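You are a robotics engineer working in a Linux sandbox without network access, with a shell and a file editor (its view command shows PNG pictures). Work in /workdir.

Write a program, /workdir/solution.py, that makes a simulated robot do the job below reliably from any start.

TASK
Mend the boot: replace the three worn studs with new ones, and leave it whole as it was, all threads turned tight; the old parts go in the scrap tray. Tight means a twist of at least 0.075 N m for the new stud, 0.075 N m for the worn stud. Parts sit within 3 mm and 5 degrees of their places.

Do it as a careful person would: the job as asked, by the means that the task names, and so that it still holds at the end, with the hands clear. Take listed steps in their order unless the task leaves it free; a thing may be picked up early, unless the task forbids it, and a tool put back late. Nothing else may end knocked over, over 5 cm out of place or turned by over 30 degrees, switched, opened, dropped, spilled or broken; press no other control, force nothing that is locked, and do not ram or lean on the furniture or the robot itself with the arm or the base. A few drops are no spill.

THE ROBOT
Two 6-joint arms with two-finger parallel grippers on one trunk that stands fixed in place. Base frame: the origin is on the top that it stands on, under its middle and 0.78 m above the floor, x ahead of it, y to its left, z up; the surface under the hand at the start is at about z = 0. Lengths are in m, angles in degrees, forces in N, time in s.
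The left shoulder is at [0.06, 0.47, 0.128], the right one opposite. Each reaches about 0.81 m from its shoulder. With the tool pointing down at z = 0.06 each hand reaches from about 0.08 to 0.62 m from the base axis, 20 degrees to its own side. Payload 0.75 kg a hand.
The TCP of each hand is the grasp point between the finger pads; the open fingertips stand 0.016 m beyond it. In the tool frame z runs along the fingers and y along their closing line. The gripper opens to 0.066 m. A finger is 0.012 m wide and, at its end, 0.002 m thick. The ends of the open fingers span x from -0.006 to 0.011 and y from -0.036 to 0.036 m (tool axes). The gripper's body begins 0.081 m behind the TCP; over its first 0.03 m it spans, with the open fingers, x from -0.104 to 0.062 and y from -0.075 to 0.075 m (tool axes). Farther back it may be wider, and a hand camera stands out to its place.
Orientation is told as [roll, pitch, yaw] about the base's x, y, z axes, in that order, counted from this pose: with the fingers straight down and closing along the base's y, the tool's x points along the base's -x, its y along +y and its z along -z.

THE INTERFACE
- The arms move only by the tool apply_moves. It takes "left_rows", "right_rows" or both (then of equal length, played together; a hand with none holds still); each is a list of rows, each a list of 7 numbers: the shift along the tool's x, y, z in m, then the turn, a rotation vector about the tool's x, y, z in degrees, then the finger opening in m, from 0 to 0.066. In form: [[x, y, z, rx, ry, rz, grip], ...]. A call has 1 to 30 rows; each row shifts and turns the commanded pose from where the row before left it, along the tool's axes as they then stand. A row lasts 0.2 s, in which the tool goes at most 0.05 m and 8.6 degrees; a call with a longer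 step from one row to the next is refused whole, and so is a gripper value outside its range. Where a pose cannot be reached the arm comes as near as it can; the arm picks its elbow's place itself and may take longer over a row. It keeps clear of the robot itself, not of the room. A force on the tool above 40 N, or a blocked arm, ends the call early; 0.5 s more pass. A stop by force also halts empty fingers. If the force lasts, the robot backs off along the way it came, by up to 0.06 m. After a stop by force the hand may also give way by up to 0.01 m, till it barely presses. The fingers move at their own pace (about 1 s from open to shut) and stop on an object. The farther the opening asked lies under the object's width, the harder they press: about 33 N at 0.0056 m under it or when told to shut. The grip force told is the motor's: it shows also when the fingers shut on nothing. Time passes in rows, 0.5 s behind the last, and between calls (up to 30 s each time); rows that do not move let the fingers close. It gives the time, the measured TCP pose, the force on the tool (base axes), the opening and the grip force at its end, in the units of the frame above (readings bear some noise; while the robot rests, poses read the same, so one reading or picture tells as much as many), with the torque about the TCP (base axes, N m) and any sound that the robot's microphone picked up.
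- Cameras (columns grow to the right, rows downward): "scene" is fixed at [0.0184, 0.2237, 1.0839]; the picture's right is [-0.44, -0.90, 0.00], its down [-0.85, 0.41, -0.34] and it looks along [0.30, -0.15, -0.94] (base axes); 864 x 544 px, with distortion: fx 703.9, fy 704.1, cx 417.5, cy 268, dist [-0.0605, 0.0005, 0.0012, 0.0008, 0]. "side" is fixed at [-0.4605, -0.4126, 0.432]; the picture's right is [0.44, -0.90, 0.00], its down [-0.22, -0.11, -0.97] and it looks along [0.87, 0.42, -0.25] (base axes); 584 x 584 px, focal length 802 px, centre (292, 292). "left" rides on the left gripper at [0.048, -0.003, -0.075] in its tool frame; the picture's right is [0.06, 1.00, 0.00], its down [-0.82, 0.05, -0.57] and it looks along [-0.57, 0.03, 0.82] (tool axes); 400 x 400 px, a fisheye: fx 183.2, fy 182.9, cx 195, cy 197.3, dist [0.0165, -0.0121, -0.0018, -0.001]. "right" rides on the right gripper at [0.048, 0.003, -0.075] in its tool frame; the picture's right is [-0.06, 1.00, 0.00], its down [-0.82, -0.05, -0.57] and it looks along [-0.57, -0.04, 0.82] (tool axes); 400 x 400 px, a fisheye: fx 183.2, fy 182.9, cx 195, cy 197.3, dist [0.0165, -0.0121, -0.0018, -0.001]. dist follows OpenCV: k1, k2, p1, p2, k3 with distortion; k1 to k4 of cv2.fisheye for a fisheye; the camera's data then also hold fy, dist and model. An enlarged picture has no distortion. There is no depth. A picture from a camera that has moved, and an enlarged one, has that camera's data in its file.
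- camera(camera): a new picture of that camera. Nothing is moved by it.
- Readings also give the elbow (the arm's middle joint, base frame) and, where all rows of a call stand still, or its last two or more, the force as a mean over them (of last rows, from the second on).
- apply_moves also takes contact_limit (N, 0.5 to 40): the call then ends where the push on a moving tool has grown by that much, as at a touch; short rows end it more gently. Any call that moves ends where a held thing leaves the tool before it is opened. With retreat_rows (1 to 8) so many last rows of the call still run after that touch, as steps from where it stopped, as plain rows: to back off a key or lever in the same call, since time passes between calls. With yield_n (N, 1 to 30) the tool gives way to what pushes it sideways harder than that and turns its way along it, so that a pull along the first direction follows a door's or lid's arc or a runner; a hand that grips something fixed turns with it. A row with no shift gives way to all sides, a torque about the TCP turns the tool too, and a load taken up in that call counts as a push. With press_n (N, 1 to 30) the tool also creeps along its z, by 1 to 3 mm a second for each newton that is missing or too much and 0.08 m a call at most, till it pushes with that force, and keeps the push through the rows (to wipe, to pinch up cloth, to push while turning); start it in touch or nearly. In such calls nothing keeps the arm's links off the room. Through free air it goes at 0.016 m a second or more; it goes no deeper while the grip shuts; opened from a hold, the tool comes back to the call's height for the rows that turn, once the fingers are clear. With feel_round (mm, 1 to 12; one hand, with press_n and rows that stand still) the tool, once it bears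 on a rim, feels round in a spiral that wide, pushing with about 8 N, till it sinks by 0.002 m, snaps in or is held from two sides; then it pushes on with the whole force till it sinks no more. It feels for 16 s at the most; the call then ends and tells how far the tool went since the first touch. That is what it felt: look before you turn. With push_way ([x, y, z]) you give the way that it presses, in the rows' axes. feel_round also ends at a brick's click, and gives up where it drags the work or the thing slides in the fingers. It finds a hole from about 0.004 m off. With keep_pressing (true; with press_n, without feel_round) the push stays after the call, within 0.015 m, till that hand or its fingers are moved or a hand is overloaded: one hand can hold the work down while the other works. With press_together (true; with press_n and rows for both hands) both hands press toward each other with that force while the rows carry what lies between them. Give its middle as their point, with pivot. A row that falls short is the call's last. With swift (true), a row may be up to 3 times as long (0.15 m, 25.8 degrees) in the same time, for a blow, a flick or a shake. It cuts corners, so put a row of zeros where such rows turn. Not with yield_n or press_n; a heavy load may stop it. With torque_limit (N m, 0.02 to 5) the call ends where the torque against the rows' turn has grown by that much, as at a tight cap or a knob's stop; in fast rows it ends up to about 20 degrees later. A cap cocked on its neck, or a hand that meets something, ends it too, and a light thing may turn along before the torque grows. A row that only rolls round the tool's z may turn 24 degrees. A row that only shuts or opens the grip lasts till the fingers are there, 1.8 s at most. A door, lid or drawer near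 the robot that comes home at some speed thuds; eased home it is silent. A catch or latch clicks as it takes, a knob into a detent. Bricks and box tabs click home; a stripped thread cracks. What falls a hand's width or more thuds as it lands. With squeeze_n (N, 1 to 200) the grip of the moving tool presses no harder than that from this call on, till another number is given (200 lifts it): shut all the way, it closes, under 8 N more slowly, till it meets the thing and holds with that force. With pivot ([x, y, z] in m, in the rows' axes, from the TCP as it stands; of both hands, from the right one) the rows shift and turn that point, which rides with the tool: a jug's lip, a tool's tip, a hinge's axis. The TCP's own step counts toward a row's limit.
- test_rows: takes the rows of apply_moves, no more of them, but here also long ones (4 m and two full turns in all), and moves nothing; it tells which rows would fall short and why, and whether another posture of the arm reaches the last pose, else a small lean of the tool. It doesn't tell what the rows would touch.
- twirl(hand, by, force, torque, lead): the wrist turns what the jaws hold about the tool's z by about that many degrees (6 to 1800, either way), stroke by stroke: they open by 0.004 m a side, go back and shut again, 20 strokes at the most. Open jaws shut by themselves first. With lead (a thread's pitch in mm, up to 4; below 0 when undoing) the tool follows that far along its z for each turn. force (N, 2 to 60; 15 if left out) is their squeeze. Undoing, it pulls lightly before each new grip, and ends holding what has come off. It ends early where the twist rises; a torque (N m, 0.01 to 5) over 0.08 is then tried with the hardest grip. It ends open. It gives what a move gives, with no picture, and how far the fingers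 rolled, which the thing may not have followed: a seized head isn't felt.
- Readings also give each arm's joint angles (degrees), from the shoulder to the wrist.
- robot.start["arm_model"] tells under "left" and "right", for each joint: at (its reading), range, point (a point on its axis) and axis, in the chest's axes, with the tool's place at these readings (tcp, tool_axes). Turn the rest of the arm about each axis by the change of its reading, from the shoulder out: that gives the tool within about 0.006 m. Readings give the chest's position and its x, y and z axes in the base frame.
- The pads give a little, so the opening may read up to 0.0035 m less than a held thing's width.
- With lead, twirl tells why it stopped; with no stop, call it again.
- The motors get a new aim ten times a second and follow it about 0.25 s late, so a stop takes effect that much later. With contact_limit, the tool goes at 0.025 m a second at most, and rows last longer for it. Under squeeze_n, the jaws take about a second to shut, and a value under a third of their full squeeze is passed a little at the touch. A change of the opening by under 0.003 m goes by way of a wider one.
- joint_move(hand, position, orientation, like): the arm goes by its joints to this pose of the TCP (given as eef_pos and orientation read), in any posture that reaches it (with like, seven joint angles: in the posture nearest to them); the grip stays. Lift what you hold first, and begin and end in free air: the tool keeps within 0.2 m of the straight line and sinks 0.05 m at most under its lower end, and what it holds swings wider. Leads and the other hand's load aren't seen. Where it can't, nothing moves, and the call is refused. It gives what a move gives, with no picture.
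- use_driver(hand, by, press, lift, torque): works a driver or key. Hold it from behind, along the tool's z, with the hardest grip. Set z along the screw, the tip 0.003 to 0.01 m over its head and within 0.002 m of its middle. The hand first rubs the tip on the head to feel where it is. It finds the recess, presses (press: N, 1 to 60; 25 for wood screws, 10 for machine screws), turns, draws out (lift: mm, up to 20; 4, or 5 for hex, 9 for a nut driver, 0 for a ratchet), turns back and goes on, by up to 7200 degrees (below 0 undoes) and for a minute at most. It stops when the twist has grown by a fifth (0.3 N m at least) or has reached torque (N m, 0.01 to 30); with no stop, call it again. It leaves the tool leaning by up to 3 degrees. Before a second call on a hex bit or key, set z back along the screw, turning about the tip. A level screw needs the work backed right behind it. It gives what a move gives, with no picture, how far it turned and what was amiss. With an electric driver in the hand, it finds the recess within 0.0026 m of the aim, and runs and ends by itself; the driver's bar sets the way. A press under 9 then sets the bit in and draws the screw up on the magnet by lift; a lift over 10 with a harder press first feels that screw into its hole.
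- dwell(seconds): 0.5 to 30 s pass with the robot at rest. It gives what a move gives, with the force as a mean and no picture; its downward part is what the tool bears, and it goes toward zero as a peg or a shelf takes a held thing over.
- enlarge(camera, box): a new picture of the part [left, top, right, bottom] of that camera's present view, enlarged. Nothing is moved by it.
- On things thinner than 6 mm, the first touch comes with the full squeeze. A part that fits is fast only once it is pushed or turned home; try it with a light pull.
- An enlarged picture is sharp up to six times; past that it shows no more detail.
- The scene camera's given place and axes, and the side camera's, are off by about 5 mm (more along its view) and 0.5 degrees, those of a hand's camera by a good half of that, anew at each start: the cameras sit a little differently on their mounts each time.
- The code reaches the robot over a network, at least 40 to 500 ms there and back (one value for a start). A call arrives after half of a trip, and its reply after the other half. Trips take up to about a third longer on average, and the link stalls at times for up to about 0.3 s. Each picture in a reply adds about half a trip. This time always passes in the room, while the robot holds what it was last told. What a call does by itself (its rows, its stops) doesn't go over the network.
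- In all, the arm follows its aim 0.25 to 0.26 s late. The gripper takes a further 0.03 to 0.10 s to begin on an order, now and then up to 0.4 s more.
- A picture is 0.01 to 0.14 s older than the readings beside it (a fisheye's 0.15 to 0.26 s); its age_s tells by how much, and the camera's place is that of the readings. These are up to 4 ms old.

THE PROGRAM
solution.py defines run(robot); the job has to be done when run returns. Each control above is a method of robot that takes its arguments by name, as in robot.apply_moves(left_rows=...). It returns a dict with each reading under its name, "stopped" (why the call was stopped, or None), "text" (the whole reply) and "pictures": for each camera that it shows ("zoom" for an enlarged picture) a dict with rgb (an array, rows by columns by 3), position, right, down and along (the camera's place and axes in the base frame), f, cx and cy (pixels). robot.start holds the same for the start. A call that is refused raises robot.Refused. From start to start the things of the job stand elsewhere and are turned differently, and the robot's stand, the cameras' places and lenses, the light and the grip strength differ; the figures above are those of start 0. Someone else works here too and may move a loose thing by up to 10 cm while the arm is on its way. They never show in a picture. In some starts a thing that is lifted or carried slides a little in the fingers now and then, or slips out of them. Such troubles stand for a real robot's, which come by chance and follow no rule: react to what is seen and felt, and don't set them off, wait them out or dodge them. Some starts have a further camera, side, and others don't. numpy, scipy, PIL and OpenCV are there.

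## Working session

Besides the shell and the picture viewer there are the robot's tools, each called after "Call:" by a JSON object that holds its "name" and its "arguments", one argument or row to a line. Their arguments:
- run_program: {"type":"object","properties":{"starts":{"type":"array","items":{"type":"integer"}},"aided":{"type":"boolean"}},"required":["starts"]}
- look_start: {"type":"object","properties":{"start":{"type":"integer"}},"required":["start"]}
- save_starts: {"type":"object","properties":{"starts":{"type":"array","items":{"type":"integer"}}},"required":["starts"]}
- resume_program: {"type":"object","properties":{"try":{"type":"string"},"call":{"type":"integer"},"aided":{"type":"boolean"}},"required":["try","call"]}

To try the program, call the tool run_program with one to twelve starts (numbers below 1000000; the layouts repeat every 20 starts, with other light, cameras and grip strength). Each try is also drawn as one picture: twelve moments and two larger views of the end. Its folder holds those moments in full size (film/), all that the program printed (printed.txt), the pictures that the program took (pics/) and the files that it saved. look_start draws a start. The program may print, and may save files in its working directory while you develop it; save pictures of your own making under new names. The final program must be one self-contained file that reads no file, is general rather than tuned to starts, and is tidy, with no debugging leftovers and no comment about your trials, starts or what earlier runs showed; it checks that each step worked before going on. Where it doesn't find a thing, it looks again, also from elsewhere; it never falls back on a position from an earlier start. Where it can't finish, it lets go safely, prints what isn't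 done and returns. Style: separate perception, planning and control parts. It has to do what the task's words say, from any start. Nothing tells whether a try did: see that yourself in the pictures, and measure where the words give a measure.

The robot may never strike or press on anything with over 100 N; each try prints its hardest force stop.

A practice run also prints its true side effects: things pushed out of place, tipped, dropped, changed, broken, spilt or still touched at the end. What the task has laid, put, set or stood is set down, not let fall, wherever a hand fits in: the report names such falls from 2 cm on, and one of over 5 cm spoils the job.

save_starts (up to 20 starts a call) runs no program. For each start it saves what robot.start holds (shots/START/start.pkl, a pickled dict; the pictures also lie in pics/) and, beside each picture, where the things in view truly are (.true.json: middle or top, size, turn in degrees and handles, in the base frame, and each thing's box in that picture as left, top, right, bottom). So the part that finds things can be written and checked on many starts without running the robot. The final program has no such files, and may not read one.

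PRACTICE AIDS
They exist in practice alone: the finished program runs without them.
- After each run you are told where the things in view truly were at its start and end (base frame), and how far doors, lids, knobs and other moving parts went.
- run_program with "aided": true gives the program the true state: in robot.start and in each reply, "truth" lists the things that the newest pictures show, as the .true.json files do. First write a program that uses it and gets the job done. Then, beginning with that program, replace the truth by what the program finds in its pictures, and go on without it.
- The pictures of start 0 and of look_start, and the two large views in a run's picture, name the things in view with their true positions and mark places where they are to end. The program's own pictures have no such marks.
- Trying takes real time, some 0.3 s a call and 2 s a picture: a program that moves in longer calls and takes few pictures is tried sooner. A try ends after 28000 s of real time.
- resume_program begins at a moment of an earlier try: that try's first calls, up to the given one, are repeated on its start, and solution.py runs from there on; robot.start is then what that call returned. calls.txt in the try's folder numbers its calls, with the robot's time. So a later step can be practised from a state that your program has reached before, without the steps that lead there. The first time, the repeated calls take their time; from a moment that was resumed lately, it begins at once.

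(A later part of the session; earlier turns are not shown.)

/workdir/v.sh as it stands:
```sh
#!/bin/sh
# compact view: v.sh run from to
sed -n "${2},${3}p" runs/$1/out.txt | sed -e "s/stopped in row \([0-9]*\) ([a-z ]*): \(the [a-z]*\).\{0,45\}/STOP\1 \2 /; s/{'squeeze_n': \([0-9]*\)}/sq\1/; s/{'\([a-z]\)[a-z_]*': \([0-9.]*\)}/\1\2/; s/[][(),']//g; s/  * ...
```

```bash
cd /workdir && n=$(grep -n "at mouth" runs/016_start1/out.txt | sed -n 2p | cut -d: -f1); sh v.sh 016_start1 $((n-19)) $((n+14)) | cut -c1-110;  n=$(grep -n "tight" runs/016_start1/out.txt | sed -n 2p | cut -d: -f1); sh v.sh 016_start1 $((n-14)) $((n+1)) | cut -c1-110
```

```text
 #278 t489 l n2 415.2 7.6 179.6 L14.0 w-156 el35 g15.5 F -3.4 2.8 -0.7 Tz 0.05 new 0.415 0.011 0.182 103.0 4 
 LOOK left vis 0 5 0nZ:0.0/0.8 5wZ:0.0/-0.1 own 0.1 0.1 -0.1 0.1 -0.1 -0. lev 139.4 24.8 brd 0.6 0. -0.1
 held 0.599 -2.1 0.3 22.8 0.5 -9.8 0. guess -1.3 0.3 21.5 -0.7 -10.1 0. 
 #283 t493 l n3 415.3 6.5 166. L12.6 w-156 el34 g15.5 F -2.8 2.2 -0.1 Tz -0.01 new 0.415 0.01 0.168 103.0 3 
 settle 1 -0.7 -0.5 -0.5 0.517
 #284 t494 l n2 413.3 5.6 155.2 L11.9 w-156 el35 g15.5 F -4.1 5.7 -0.9 Tz 0.01 new 0.413 0.009 0.158 103.0 2 
 #285 t495 l n1 415.8 5.6 153.9 L11.2 w-156 el32 g15.5 F -7.3 8.7 -2.7 Tz 0.04 new 0.415 0.009 0.156 103.0 1 
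 #286 t496 l n2 415.9 3.9 153.7 L11.5 w-156 el33 g15.5 F 1.6 -1.6 0.5 Tz 0.03 new 0.415 0.007 0.156 103.0 1 
 #287 t498 l n1 414.8 4.2 150.8 L11.7 w-156 el35 g15.5 F 11.7 -14.2 3.9 Tz -0.00 new 0.414 0.009 0.154 103.0 0
 #288 t499 l n2 414.6 4.5 152.6 L11.6 w-156 el35 g15.5 F 9.3 -13.7 -1.1 Tz 0.00 new 0.414 0.009 0.155 103.0 0 
 #289 t500 l n1 413.7 7.8 161. L12.2 w-156 el36 g15.5 F 8.7 -11.7 3.5 Tz -0.02 new 0.413 0.012 0.163 103.0 1 
 #290 t501 l n2 413. 7.1 163. L12.4 w-156 el35 g15.5 F -1. 0.9 -0.3 Tz -0.01 new 0.413 0.012 0.165 103.0 1 
 #291 t502 l n2 415.7 5. 160.1 L12.1 w-156 el32 g15.5 F -7.8 9.1 -2.7 Tz -0.04 new 0.415 0.01 0.163 103.0 1 
 settle 8 -0.8 0.6 -2.6 0.123
 #292 t504 l n4 415.2 4. 152.2 L11.6 w-156 el33 g15.5 F -0.9 0.8 0.8 Tz -0.02 new 0.414 0.009 0.155 104.0 1 
 #293 t505 l n3 415. 3.7 151.1 L11.5 w-156 el33 g15.5 F 0.6 -0.8 7.6 Tz -0.00 new 0.414 0.009 0.154 104.0 0 
 #294 t506 l n3 415. 3.7 151. L11.2 w-156 el32 g15.5 F 0.8 -2.9 13.6 Tz 0.01 new 0.414 0.009 0.154 104.0 0 
 #295 t508 l n4 415. 3.6 151. L11.1 w-156 el32 g15.5 F -4.2 4.2 13.4 Tz 0.04 new 0.414 0.009 0.154 104.0 0 
 #296 t509 l n3 415. 3.6 150.9 L11.2 w-156 el32 g15.5 F -3.1 1.6 16.6 Tz 0.02 new 0.414 0.009 0.154 103.0 0 
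 at mouth -0. -1.8 3.4
 #297 t512 l n12 412.9 4.9 149. L10.7 w-67 el32 g16.4 F -12.3 15.8 11.6 Tz -0.00 new 0.414 0.009 0.153 13.0 0 
 #298 t514 l n1 sq200 412.9 4.9 149. L10.7 w-66 el32 g16.4 F -12.9 15.2 11.4 Tz 0.04 new 0.414 0.009 0.153 13.
 #299 t515 l n5 413.1 4.7 149. L10.6 w-66 el32 g17.0 F -11.3 13.5 -2. Tz 0.02 new 0.414 0.009 0.153 12.0 0 
 #300 t516 l n3 413. 4.8 148.9 L10.6 w-66 el32 g17.0 F -0.4 -1.8 5.3 Tz 0.05 new 0.414 0.009 0.153 12.0 0 
 #301 t518 l n3 413.1 4.8 148.8 L10.8 w-66 el33 g17.0 F 4.3 -6.2 6.9 Tz -0.03 new 0.414 0.009 0.153 12.0 0 
 #302 t520 l n4 413.2 4.7 149.1 L10.7 w-66 el33 g17.0 F -8.1 8.5 -14. Tz 0.02 new 0.414 0.009 0.153 12.0 0 
 #303 t521 l n1 413.1 4.8 148.9 L10.8 w-66 el33 g17.0 F -9.8 10.8 4.2 Tz 0.04 new 0.414 0.009 0.153 12.0 0 
 #304 t522 l n1 414.9 5.8 142.2 L10.1 w-66 el33 g28.9 F -3.3 4.7 0. Tz -0.00 
 #305 t523 l n3 417.8 5.8 140.7 L10.3 w-126 el33 g28.9 F -6.4 9.3 -2.1 Tz 0.04 
 #306 t524 l n2 418.9 7.1 136.9 L9.5 w-127 el35 g28.9 F 9.4 -11.3 2.8 Tz -0.03 
 #307 t526 l n3 412.1 5. 144.8 L9.7 w-128 el35 g28.9 F 3.6 -4.2 -2.2 Tz 0.05 
 #308 t527 l n2 414.9 5.9 155.6 L11.3 w-128 el36 g28.9 F 8.6 -11.6 3.3 Tz -0.02 
 #309 t528 l n2 413. 4.9 154.1 L11.1 w-128 el36 g28.9 F -2.9 2.7 -1.5 Tz 0.03 
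 #310 t529 l n1 414.9 6.1 153.3 L11.1 w-127 el36 g28.9 F 3.1 -4. 2.8 Tz -0.03 
 #357 t621 l n1 sq20 414.7 5. 145.6 L9.9 w-150 el34 g16.1 F 3. -3.6 0.4 Tz 0.01 new 0.414 0.009 0.148 34.0 0 
 #358 t624 l n10 t0.07 414.8 5.6 145.9 L10.0 w73 el35 g16.7 F -3.8 6.9 -3.7 Tz 0.07 new 0.414 0.009 0.148 171.
 done 2.09e+03
 #359 t627 l n9 t0.05 415.1 5.6 146.5 L10.1 w139 el35 g16.3 F -2. 1.1 0.1 Tz 0.13 new 0.414 0.009 0.148 107.0 
 done 2.16e+03
 #360 t628 l n1 414.9 5.6 144.2 L9.9 w140 el35 g29.0 F 0.2 -1.2 -1.6 Tz 0.01 
 #361 t631 l n11 414.8 5.2 146. L10.1 w-99 el35 g29.0 F 6.4 -8.5 3.1 Tz -0.00 
 settle 0 -0.2 0.8 -1.1 1.88
 #362 t633 l n1 sq20 414.7 5.1 144.4 L10.0 w-100 el35 g16.9 F -2.1 1.9 -2.7 Tz 0.01 new 0.414 0.009 0.148 107.
 #363 t634 l n15 t0.05 414.1 5.1 145.6 L10.0 w-99 el35 g16.6 F 4.9 -6.8 8.6 Tz -0.07 STOP2 the torque 14 0.009
 done 2.16e+03
 #364 t635 l n1 sq200 414.1 5.1 145.6 L10.0 w-99 el35 g16.7 F 2.4 -2.3 4.3 Tz -0.05 new 0.414 0.009 0.148 104.
 #365 t636 l n3 414.2 5. 145.7 L10.0 w-98 el35 g16.7 F -5.2 5.7 0.5 Tz 0.19 new 0.414 0.009 0.148 104.0 0 
 #366 t638 l n3 414.2 5. 145.8 L9.8 w-97 el34 g16.7 F -8.7 10.7 -0.7 Tz 0.27 new 0.414 0.009 0.148 104.0 0 
 tight True 1.7
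 #367 t639 l n1 414.1 5.1 145.7 L9.8 w-97 el34 g29.4 F 1.6 -3.1 1.2 Tz -0.02 
```

```bash
cd /workdir && ls && wc -l src/* && cat src/1_*.py src/2_*.py
```

```text
__pycache__
build.sh
dev
mk.sh
o.sh
pics
runs
shots
solution.py
src
start0
tools
v.sh
  101 src/1_geometry.py
  408 src/2_perception.py
  269 src/3_estimation.py
  148 src/4_planning.py
  224 src/5_control.py
  157 src/6_looking.py
  192 src/7_job.py
   54 src/dev.py
 1553 total
"""Mend a football boot: change its worn studs for new ones and put the old ones in the scrap tray.

Parts: geometry, perception (pictures -> things), estimation (things and arms in one frame),
planning (which hand, how it is held), control (moves and wrist strokes), and the job itself.
Lengths are in m and angles in degrees, except where a name or a comment says mm.
"""
import itertools
from dataclasses import dataclass, field

import cv2
import numpy as np
from scipy.ndimage import map_coordinates
from scipy.spatial.transform import Rotation


# ======================================================================================
# Geometry
# ======================================================================================

MM = 1e-3
RAD = np.pi / 180
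UP = np.array([0.0, 0.0, 1.0])
POINT_DOWN = np.diag([-1.0, 1.0, -1.0])     # the tool's axes at orientation zero


class Trouble(Exception):
    """A step that could not be done; the text says which."""


def norm(v):
    return np.linalg.norm(v, axis=-1)


def unit(v):
    return v / np.maximum(norm(v), 1e-12)[..., None]


def skew(v):
    return np.array([[0, -v[2], v[1]], [v[2], 0, -v[0]], [-v[1], v[0], 0]])


def turn(vector):
    """Rotation matrix of a rotation vector in degrees."""
    angle = np.sqrt(np.dot(vector, vector)) + 1e-12
    k = skew(np.asarray(vector) / angle)
    return np.eye(3) + np.sin(angle * RAD) * k + (1 - np.cos(angle * RAD)) * k @ k


def turn_vector(matrix):
    return Rotation.from_matrix(matrix).as_rotvec() / RAD


def turn_between(a, b):
    """The shortest rotation vector that takes direction a to direction b."""
    axis = np.cross(a, b)
    return unit(axis) * np.arctan2(norm(axis), np.dot(a, b)) / RAD


def wrap(angle, period=360):
    return (angle + period / 2) % period - period / 2


def orthonormal(columns):
    u, _, vt = np.linalg.svd(np.column_stack(columns).astype(float))
    return u @ vt


def level(xy, z):
    """Points given by x and y, at the height z."""
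    xy = np.asarray(xy, float)[..., :2]
    return np.concatenate([xy, np.full(xy.shape[:-1] + (1,), z)], -1)


@dataclass
class Pose:
    p: np.ndarray
    R: np.ndarray

    def __matmul__(self, other):
        if isinstance(other, Pose):
            return Pose(self.p + self.R @ other.p, self.R @ other.R)
        return self.p + np.asarray(other) @ self.R.T

    def inverse(self):
        return Pose(-self.R.T @ self.p, self.R.T)

    def shifted(self, by):
        return Pose(self.p + by, self.R)

    @staticmethod
    def about(point, vector):
        """A turn about an axis through the point."""
        R = turn(vector)
        return Pose(point - R @ point, R)


def read_tool(reading, side):
    angles = Rotation.from_euler("xyz", reading[side + "_orientation"], degrees=True)
    return Pose(np.array(reading[side + "_eef_pos"], float), angles.as_matrix() @ POINT_DOWN)


# ======================================================================================
# Perception
# ======================================================================================

# The parts, in mm. A stud's origin lies on its axis, on the face that seats.
HEX_RADIUS, HEX_HEIGHT, SHANK_LENGTH, PITCH = 9.6, 9.6, 6.0, 1.0
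CAPS = {"new": (7.8, 5.3, 7.8), "worn": (7.75, 6.8, 2.0)}      # lower radius, upper radius, height
BOSS_RADIUS, INSERT_RADIUS = 9.85, 4.75
# Edges of the left or right finger, from its pad: the tip, and the two that run back from it.
FINGER_EDGES = [((8.43, 0, 16.5), (-1.16, 0, 16.6)), ((-1.16, 0, 16.6), (-8.28, 2.03, -3.5)),
                ((8.43, 2.7, 16.5), (12.07, 10.8, -1.5))]
# Hue range and least saturation.
COLOURS = {"red": (-14, 14, 0.34), "blue": (192, 232, 0.28), "yellow": (38, 58, 0.56)}


class View:
    """A picture with the pose of its camera, by default the pose that came with it."""

    def __init__(self, picture, pose=None):
        self.picture = picture
        self.rgb = picture["rgb"]
        self.size = np.array(self.rgb.shape[1::-1])
        self.focal = np.array([picture["f"], picture.get("fy", picture["f"])])
        self.centre = np.array([picture["cx"], picture["cy"]]) - 0.5
        self.pose = pose or Pose(np.array(picture["position"], float),
                                 orthonormal([picture[k] for k in ("right", "down", "along")]))

    def pixels(self, points):
        d = (points - self.pose.p) @ self.pose.R
        k = self.picture.get("dist")
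        if self.picture.get("model") == "fisheye":
            t = np.arctan2(norm(d[..., :2]), d[..., 2])
            q = unit(d[..., :2]) * (t * np.polyval([*k[3::-1], 1], t * t))[..., None]
        else:
            q = d[..., :2] / np.maximum(d[..., 2:], 1e-6)
            if k is not None:
                x, y = np.moveaxis(np.clip(q, -1.5, 1.5), -1, 0)
                r2 = x * x + y * y
                q = q * np.polyval([k[4], k[1], k[0], 1], r2)[..., None] + np.stack(
                    [2 * k[2] * x * y + k[3] * (r2 + 2 * x * x), k[2] * (r2 + 2 * y * y) + 2 * k[3] * x * y], -1)
        return q * self.focal + self.centre

    def shows(self, points, margin=2):
        u = self.pixels(points)
        ahead = unit(points - self.pose.p) @ self.pose.R[:, 2] > 0.42
        return ahead & (u > margin).all(-1) & (u < self.size - 1 - margin).all(-1)

    def colours(self, points):
        u = self.pixels(points).astype(np.float32)
        return cv2.remap(self.rgb, u[..., 0], u[..., 1], cv2.INTER_CUBIC, borderMode=cv2.BORDER_REPLICATE)

    def box(self, points, margin):
        """The part of the picture to enlarge so that it holds the points with a margin round them."""
        points = np.atleast_2d(points)
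        u = self.pixels(points)
        half = np.ptp(u, axis=0) / 2 + self.focal * margin / norm(points - self.pose.p).min()
        half = np.clip(half, self.size.min() / 12, self.size / 2)
        middle = np.clip((u.min(0) + u.max(0)) / 2, half, self.size - half)
        return [int(v) for v in (*(middle - half), *(middle + half))]


def meet_level(origin, direction, z):
    return origin + direction * (z - origin[2]) / direction[..., 2:]


# ---- Coloured things -----------------------------------------------------------------

class TopView:
    """A picture redrawn as a map of the level plane through a point."""

    def __init__(self, view, middle, half, step=0.002):
        self.step, self.z = step, middle[2]
        self.origin = middle[:2] - half
        n = int(2 * half / step) + 1
        points = self.points(np.stack(np.meshgrid(np.arange(n), np.arange(n)), -1))
        self.seen = view.shows(points)
        self.rgb = view.colours(points)

    def points(self, cells):
        return level(self.origin + np.asarray(cells) * self.step, self.z)

    def cells(self, points):
        return (np.asarray(points)[..., :2] - self.origin) / self.step

    def mask(self, colour):
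        low, high, saturation = COLOURS[colour]
        hsv = cv2.cvtColor(cv2.GaussianBlur(self.rgb, (0, 0), 0.7).astype(np.float32) / 255, cv2.COLOR_RGB2HSV)
        hue = abs(wrap(hsv[..., 0] - (low + high) / 2)) < (high - low) / 2
        return (hue & (hsv[..., 1] > saturation) & (hsv[..., 2] > 0.1) & self.seen).astype(np.uint8)

    def blobs(self, colour, width, length):
        """Outlines of that colour whose width and length lie in these ranges, the largest first."""
        mask = cv2.morphologyEx(self.mask(colour), cv2.MORPH_CLOSE, np.ones((3, 3), np.uint8))
        mask = cv2.morphologyEx(mask, cv2.MORPH_OPEN, np.ones((3, 3), np.uint8))
        outlines, _ = cv2.findContours(mask, cv2.RETR_EXTERNAL, cv2.CHAIN_APPROX_NONE)
        found = []
        for outline in sorted(outlines, key=cv2.contourArea, reverse=True):
            box = cv2.minAreaRect(outline)
            short, long = np.sort(box[1]) * self.step
            if width[0] < short < width[1] and length[0] < long < length[1] \
                    and cv2.contourArea(outline) > 0.55 * box[1][0] * box[1][1]:
                found.append(Blob(self.points(cv2.convexHull(outline)[:, 0]), self.points(cv2.boxPoints(box))))
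        return found


@dataclass
class Blob:
    outline: np.ndarray
    corners: np.ndarray

    @property
    def middle(self):
        return self.corners.mean(0)

    def depth_of(self, points):
        """How far the points lie inside the outline, seen from above (below zero: outside)."""
        outline = (self.outline[:, :2] / MM).astype(np.float32)
        return np.array([cv2.pointPolygonTest(outline, (float(x), float(y)), True)
                         for x, y in np.atleast_2d(points)[:, :2] / MM]) * MM


def find_sole(view, near):
    return next(iter(TopView(view, near, 0.45).blobs("red", (0.05, 0.16), (0.18, 0.40))), None)


def find_rack(view, near):
    blobs = TopView(view, near, 0.35).blobs("blue", (0.025, 0.07), (0.08, 0.22))
    return min(blobs, key=lambda b: norm(b.middle - near), default=None)


def find_tray(view, near):
    blobs = TopView(view, near, 0.35).blobs("yellow", (0.06, 0.115), (0.09, 0.155))
    return min(blobs, key=lambda b: norm(b.middle - near), default=None)


def free_spots(view, tray):
    """Points well inside the tray, each with its distance to the nearest thing that lies there."""
    top = TopView(view, tray.middle, 0.07)
    room = cv2.distanceTransform(top.mask("yellow"), cv2.DIST_L2, 3) * top.step
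    cells = np.array(list(itertools.product(range(0, len(room), 5), repeat=2)))
    cells = cells[tray.depth_of(top.points(cells)) > 0.027]
    return [(top.points(cell), room[cell[1], cell[0]]) for cell in cells]


# ---- Studs and sockets, by their outlines --------------------------------------------

def circle(radius, z, count, start=0.0):
    a = start + np.arange(count) * 2 * np.pi / count
    return (np.stack([radius * np.cos(a), radius * np.sin(a), np.full(count, float(z))], 1),
            np.stack([-np.sin(a), np.cos(a), 0 * a], 1))


def line(a, b, count):
    a, b = np.asarray(a, float), np.asarray(b, float)
    return a + (b - a) * (np.arange(count)[:, None] + 0.5) / count, np.tile(unit(b - a), (count, 1))


def hidden_by_cone(points, eye, r0, z0, r1, z1, sides):
    """Which points a many-sided cone stump hides from the eye."""
    a = (np.arange(sides) + 0.5) * 2 * np.pi / sides
    inner = np.cos(np.pi / sides)
    slope = (r0 - r1) * inner / (z1 - z0)
    normals = np.vstack([np.stack([np.cos(a), np.sin(a), np.full(sides, slope)], 1), UP, -UP])
    offsets = np.r_[np.full(sides, r0 * inner + slope * z0), z1, -z0]
    rate = unit(eye - points) @ normals.T
    t = (offsets - points @ normals.T) / np.where(abs(rate) < 1e-9, 1e-9, rate)
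    return np.where(rate < 0, t, 0).max(1).clip(0) < np.where(rate >= 0, t, 1e9).min(1)


def edges_of(kind, eye, on_boss):
    """Points and tangents of the edges that an eye sees of a stud or socket, in its own frame, in mm."""
    parts = [circle(BOSS_RADIUS, 0, 40)] if on_boss else []
    if kind == "socket":
        parts.append(circle(INSERT_RADIUS, 0, 40))
        return tuple(np.vstack(column) for column in zip(*parts))
    r0, r1, height = CAPS[kind]
    top = HEX_HEIGHT + height
    corners, _ = circle(HEX_RADIUS, HEX_HEIGHT, 6)
    down = -HEX_HEIGHT * UP
    for a, b in zip(corners, np.roll(corners, 1, 0)):
        parts += [line(a, b, 8), line(a, a + down, 6), line(a + down, b + down, 6)]
    parts.append(circle(r1, top, 32))
    grazing = (r0 - (r0 - r1) / height * (eye[2] - HEX_HEIGHT)) / max(norm(eye[:2]), 1e-9)
    if abs(grazing) < 0.97:
        for a in np.arctan2(eye[1], eye[0]) + np.arccos(grazing) * np.array([1, -1]):
            out = np.array([np.cos(a), np.sin(a), 0])
            parts.append(line(r0 * out + HEX_HEIGHT * UP, r1 * out + top * UP, max(2, int(height))))
    points, tangents = (np.vstack(column) for column in zip(*parts))
    hidden = (hidden_by_cone(points, eye, HEX_RADIUS - 0.1, 0, HEX_RADIUS - 0.1, HEX_HEIGHT - 0.05, 6)
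              | hidden_by_cone(points, eye, r0 - 0.1, HEX_HEIGHT - 0.1, r1 - 0.1, top - 0.05, 24))
    return points[~hidden], tangents[~hidden]


def mark_of(kind):
    """The point of a stud or socket whose bearing the pictures give best, from its seat."""
    return UP * (HEX_HEIGHT + CAPS[kind][2] / 2) * MM if kind in CAPS else 0 * UP


def pixels_per_mm(view, point):
    across = unit(np.cross(point - view.pose.p, view.pose.R[:, 1]))
    return norm(view.pixels(point + across * MM) - view.pixels(point))


class Patch:
    """The surroundings of a point, redrawn as if the camera looked right at it, with their edges."""

    def __init__(self, view, point, half_mm, scale):
        self.eye, self.scale = view.pose.p, scale                 # scale: pixels per mm
        self.distance = norm(point - self.eye)
        z = unit(point - self.eye)
        x = unit(np.cross(view.pose.R[:, 1], z))
        self.axes = np.column_stack([x, np.cross(z, x), z])
        self.focal, self.half = scale * self.distance / MM, int(half_mm * scale)
        self.grain = scale / pixels_per_mm(view, point)           # size of a picture's pixel here
        steps = np.arange(-self.half, self.half + 1)
        points = self.eye + self.ray(np.stack(np.meshgrid(steps, steps), -1))
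        self.rgb, seen = view.colours(points), view.shows(points)
        smooth = cv2.GaussianBlur(np.sqrt(self.rgb.astype(np.float32) + 8), (0, 0), max(0.8, 0.5 * self.grain))
        gx, gy = (cv2.Sobel(smooth, -1, *order) / 8 * seen[..., None] for order in ((1, 0), (0, 1)))
        self.tensor = [(gx * gx).sum(2), (gx * gy).sum(2), (gy * gy).sum(2)]
        contrast = np.sqrt(self.tensor[0] + self.tensor[2])[seen]
        self.faint = (np.percentile(contrast, 75) if seen.any() else 1) + 1e-3
        self.maps = {}

    def ray(self, offset):
        """Direction of the pixel that lies so far from the middle."""
        offset = np.asarray(offset) / self.focal
        return unit(np.concatenate([offset, np.ones_like(offset[..., :1])], -1)) @ self.axes.T

    def offsets(self, points):
        d = (points - self.eye) @ self.axes
        return self.focal * d[..., :2] / d[..., 2:]

    def draw(self, pose, points, tangents):
        """Edge points (mm, in the pose's frame) as places and normals in the patch, and which were kept."""
        u = self.offsets(pose @ (points * MM))
        along = self.offsets(pose @ ((points + 0.1 * tangents) * MM)) - u
        kept = norm(along) > 0.025 * self.scale
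        return u[kept], unit(along[kept])[:, ::-1] * [-1, 1], kept

    def agreement(self, tensor, normal):
        """Near 1 where a clear edge has this normal, below 0 where one runs across it."""
        xx, xy, yy = tensor
        across = xx * normal[..., 0] ** 2 + 2 * xy * normal[..., 0] * normal[..., 1] + yy * normal[..., 1] ** 2
        contrast = np.sqrt(xx + yy)
        return (2 * across - xx - yy) / (contrast + 1e-6) / (contrast + self.faint)

    def sample(self, u):
        return [map_coordinates(t, [u[..., 1] + self.half, u[..., 0] + self.half], order=1) for t in self.tensor]

    def search(self, u, normals, reach):
        """The mean agreement of an outline, for each shift of up to so many pixels."""
        total = np.zeros((2 * reach + 1, 2 * reach + 1), np.float32)
        bins = np.round(np.arctan2(normals[:, 1], normals[:, 0]) / np.pi * 12).astype(int) % 12
        for (x, y), k in zip(np.round(u).astype(int) + self.half, bins):
            if k not in self.maps:
                a = k * np.pi / 12
                self.maps[k] = self.agreement(self.tensor, np.array([np.cos(a), np.sin(a)])).astype(np.float32)
            if min(x, y) >= reach and max(x, y) + reach <= 2 * self.half:
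                total += self.maps[k][y - reach:y + reach + 1, x - reach:x + reach + 1]
        return total / len(u)

    def nearest_edges(self, u, normals, reach):
        """For each point, how far along its normal the best edge lies, and how good that is."""
        steps = np.linspace(-reach, reach, int(4 * reach) * 2 + 1)
        tensor = self.sample(u[:, None] + steps[None, :, None] * normals[:, None])
        agree = self.agreement(tensor, normals[:, None])
        height = np.sqrt(tensor[0] + tensor[2]) * np.clip(agree, 0, 1)
        ridge = (height[:, 1:-1] > height[:, :-2]) & (height[:, 1:-1] >= height[:, 2:])
        merit = np.where(ridge, agree[:, 1:-1] * np.exp(-0.5 * (steps[1:-1] / reach) ** 2), 0)
        best = merit.argmax(1) + 1
        a, b, c = (height[np.arange(len(u)), best + k] for k in (-1, 0, 1))
        fine = np.clip(0.5 * (a - c) / np.minimum(a - 2 * b + c, -1e-9), -1, 1)
        return steps[best] + (steps[1] - steps[0]) * fine, merit.max(1).clip(0)


def peaks(scores, least, apart, count):
    """The best separate maxima of a search, as (score, shift)."""
    rows, columns = np.nonzero((scores >= cv2.dilate(scores, np.ones((apart, apart)))) & (scores > least))
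    best = np.argsort(-scores[rows, columns])[:count]
    return [(scores[rows[k], columns[k]], np.array([columns[k], rows[k]]) - len(scores) // 2) for k in best]


@dataclass
class Sighting:
    kind: str
    pose: Pose          # of the seat, at the distance that the outline's size gives
    score: float

    @property
    def mark(self):
        return self.pose @ mark_of(self.kind)

    @property
    def yaw(self):
        return np.arctan2(self.pose.R[1, 0], self.pose.R[0, 0]) / RAD % 60


def locate(view, guess, kind, on_boss, window_mm, spins=(0,), size_spread=0.015, tilt_spread=0.05):
    """Fit the outline of a stud or socket near a guessed pose, first trying it at each of the spins."""
    mark = mark_of(kind)
    native = pixels_per_mm(view, guess @ mark)
    patch = Patch(view, guess @ mark, 22 + window_mm, float(np.clip(1.5 * native, 2.5, 6)))

    def outline(pose):
        points, tangents = edges_of(kind, pose.inverse() @ patch.eye / MM, on_boss)
        u, normals, kept = patch.draw(pose, points, tangents)
        return u, normals, points[kept] * MM

    starts = []
    for spin in spins:
        pose = guess @ Pose.about(mark, spin * UP)
        scores = patch.search(*outline(pose)[:2], int(window_mm * patch.scale))
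        starts += [(score, shift, pose.R) for score, shift in peaks(scores, -1, 3, 1)]
    _, shift, R = max(starts, key=lambda start: start[0])

    state = np.r_[shift, np.zeros(4)]           # shift in the patch, growth, turn about its own axes
    noise = max(0.2, 0.25 / native) * patch.scale
    prior = np.r_[0.01, 0.01, (noise / np.array([size_spread, tilt_spread, tilt_spread, 8])) ** 2]

    def pose_of(x):
        axes = R @ turn(x[3:])
        return Pose(patch.eye + patch.ray(x[:2]) * patch.distance / (1 + x[2]) - axes @ mark, axes)

    for step in range(6):
        pose = pose_of(state)
        u, normals, points = outline(pose)
        reach = max(0.9, 0.9 / native) if step < 3 else max(0.6, 0.7 / native)
        gap, quality = patch.nearest_edges(u, normals, reach * patch.scale)
        slopes = np.column_stack([((patch.offsets(pose_of(state + 0.01 * e) @ points) - u) * normals).sum(1) / 0.01
                                  for e in np.eye(6)])
        change = np.zeros(6)
        for _ in range(4):
            weight = quality / (1 + ((gap - slopes @ change) / noise) ** 2)
            change = np.linalg.solve(slopes.T @ (slopes * weight[:, None]) + np.diag(prior),
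                                     slopes.T @ (weight * gap) - prior * state * [0, 0, 1, 1, 1, 0])
        state = state + change
    u, normals, _ = outline(pose_of(state))
    score = float(patch.agreement(patch.sample(u), normals).mean())
    debug_patch(patch, u, "%s %.2f s%.3f" % (kind, score, state[2]))  #DEV
    return Sighting(kind, pose_of(state), score)


ANY_SPIN = tuple(np.arange(0, 60, 10.0))


def candidates(view, guess, kind, on_boss, window_mm, spins=(0,), count=5):
    """Roughly where such a thing may be within a wide window, as (score, direction from the camera)."""
    patch = Patch(view, guess @ mark_of(kind), 20 + window_mm, 1.5)
    scores = []
    for spin in spins:
        pose = Pose(guess.p, guess.R @ turn(spin * UP))
        u, normals, _ = patch.draw(pose, *edges_of(kind, pose.inverse() @ patch.eye / MM, on_boss))
        scores.append(patch.search(u, normals, int(1.5 * window_mm)))
    return [(score, patch.ray(shift)) for score, shift in peaks(np.max(scores, 0), 0.15, 13, count)]


def has_its_colour(view, sighting):
    """New studs are bare metal on top, worn ones are brown."""
    top = circle(2.5, HEX_HEIGHT + CAPS[sighting.kind][2], 12)[0] * MM
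    colour = view.colours((sighting.pose @ top)[None]).mean((0, 1))
    return (colour.min() > 0.75 * colour.max()) == (sighting.kind == "new")


def scan(view, blob, kinds, on_boss, least=0.42):
    """All studs of these kinds that stand within a blob."""
    z, eye = blob.middle[2], view.pose.p
    low, high = blob.outline.min(0), blob.outline.max(0)
    tiles = [np.array([x, y, z]) for x in np.arange(low[0] + 0.03, high[0] + 0.03, 0.06)
             for y in np.arange(low[1] + 0.03, high[1] + 0.03, 0.06)]
    rough = [(score, meet_level(eye, ray, z + mark_of(kind)[2]) - mark_of(kind))
             for tile in tiles if blob.depth_of(tile)[0] > -0.045 for kind in kinds
             for score, ray in candidates(view, Pose(tile, np.eye(3)), kind, on_boss, 38, ANY_SPIN, 3)]
    tried, found = [], []
    for score, seat in sorted(rough, key=lambda r: -r[0]):
        if score < 0.7 * least or blob.depth_of(seat)[0] < -0.006 or not view.shows(seat, 15) \
                or any(norm(seat - other) < 0.008 for other in tried):
            continue
        tried.append(seat)
        fits = [locate(view, Pose(seat, np.eye(3)), kind, on_boss, 6, ANY_SPIN, 0.06) for kind in kinds]
        found.append(max(fits, key=lambda fit: fit.score + 0.2 * has_its_colour(view, fit)))
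    kept = []
    for fit in sorted(found, key=lambda f: -f.score):
        place = meet_level(eye, fit.pose.p - eye, z)
        if fit.score > least and all(norm(place - other) > 0.02 for other, _ in kept):
            kept.append((place, fit))
    return [fit for _, fit in kept]


def locate_finger(view, opening, sign):
    """Where a finger shows in a view posed in the tool's frame: (its point, its direction, score)."""
    parts = [line(a, b, 14) for a, b in FINGER_EDGES]
    points, tangents = (np.vstack(column) * [1, sign, 1] for column in zip(*parts))
    pad = Pose(np.array([0, sign * opening / 2, 0]), np.eye(3))
    middle = pad @ (points.mean(0) * MM)
    patch = Patch(view, middle, 34, 4)
    u, normals, _ = patch.draw(pad, points, tangents)
    score, shift = peaks(patch.search(u, normals, 44), -1, 3, 1)[0]
    for _ in range(3):
        moved = pad.shifted(patch.eye + patch.ray(shift) * patch.distance - middle)
        u, normals, _ = patch.draw(moved, points, tangents)
        gap, quality = patch.nearest_edges(u, normals, 3.0)
        weight = quality / (1 + gap ** 2)
        shift = shift + np.linalg.lstsq(normals * weight[:, None], gap * weight, rcond=None)[0]
    debug_patch(patch, u, "finger %.2f" % score)  #DEV
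    return middle, patch.ray(shift), score
```

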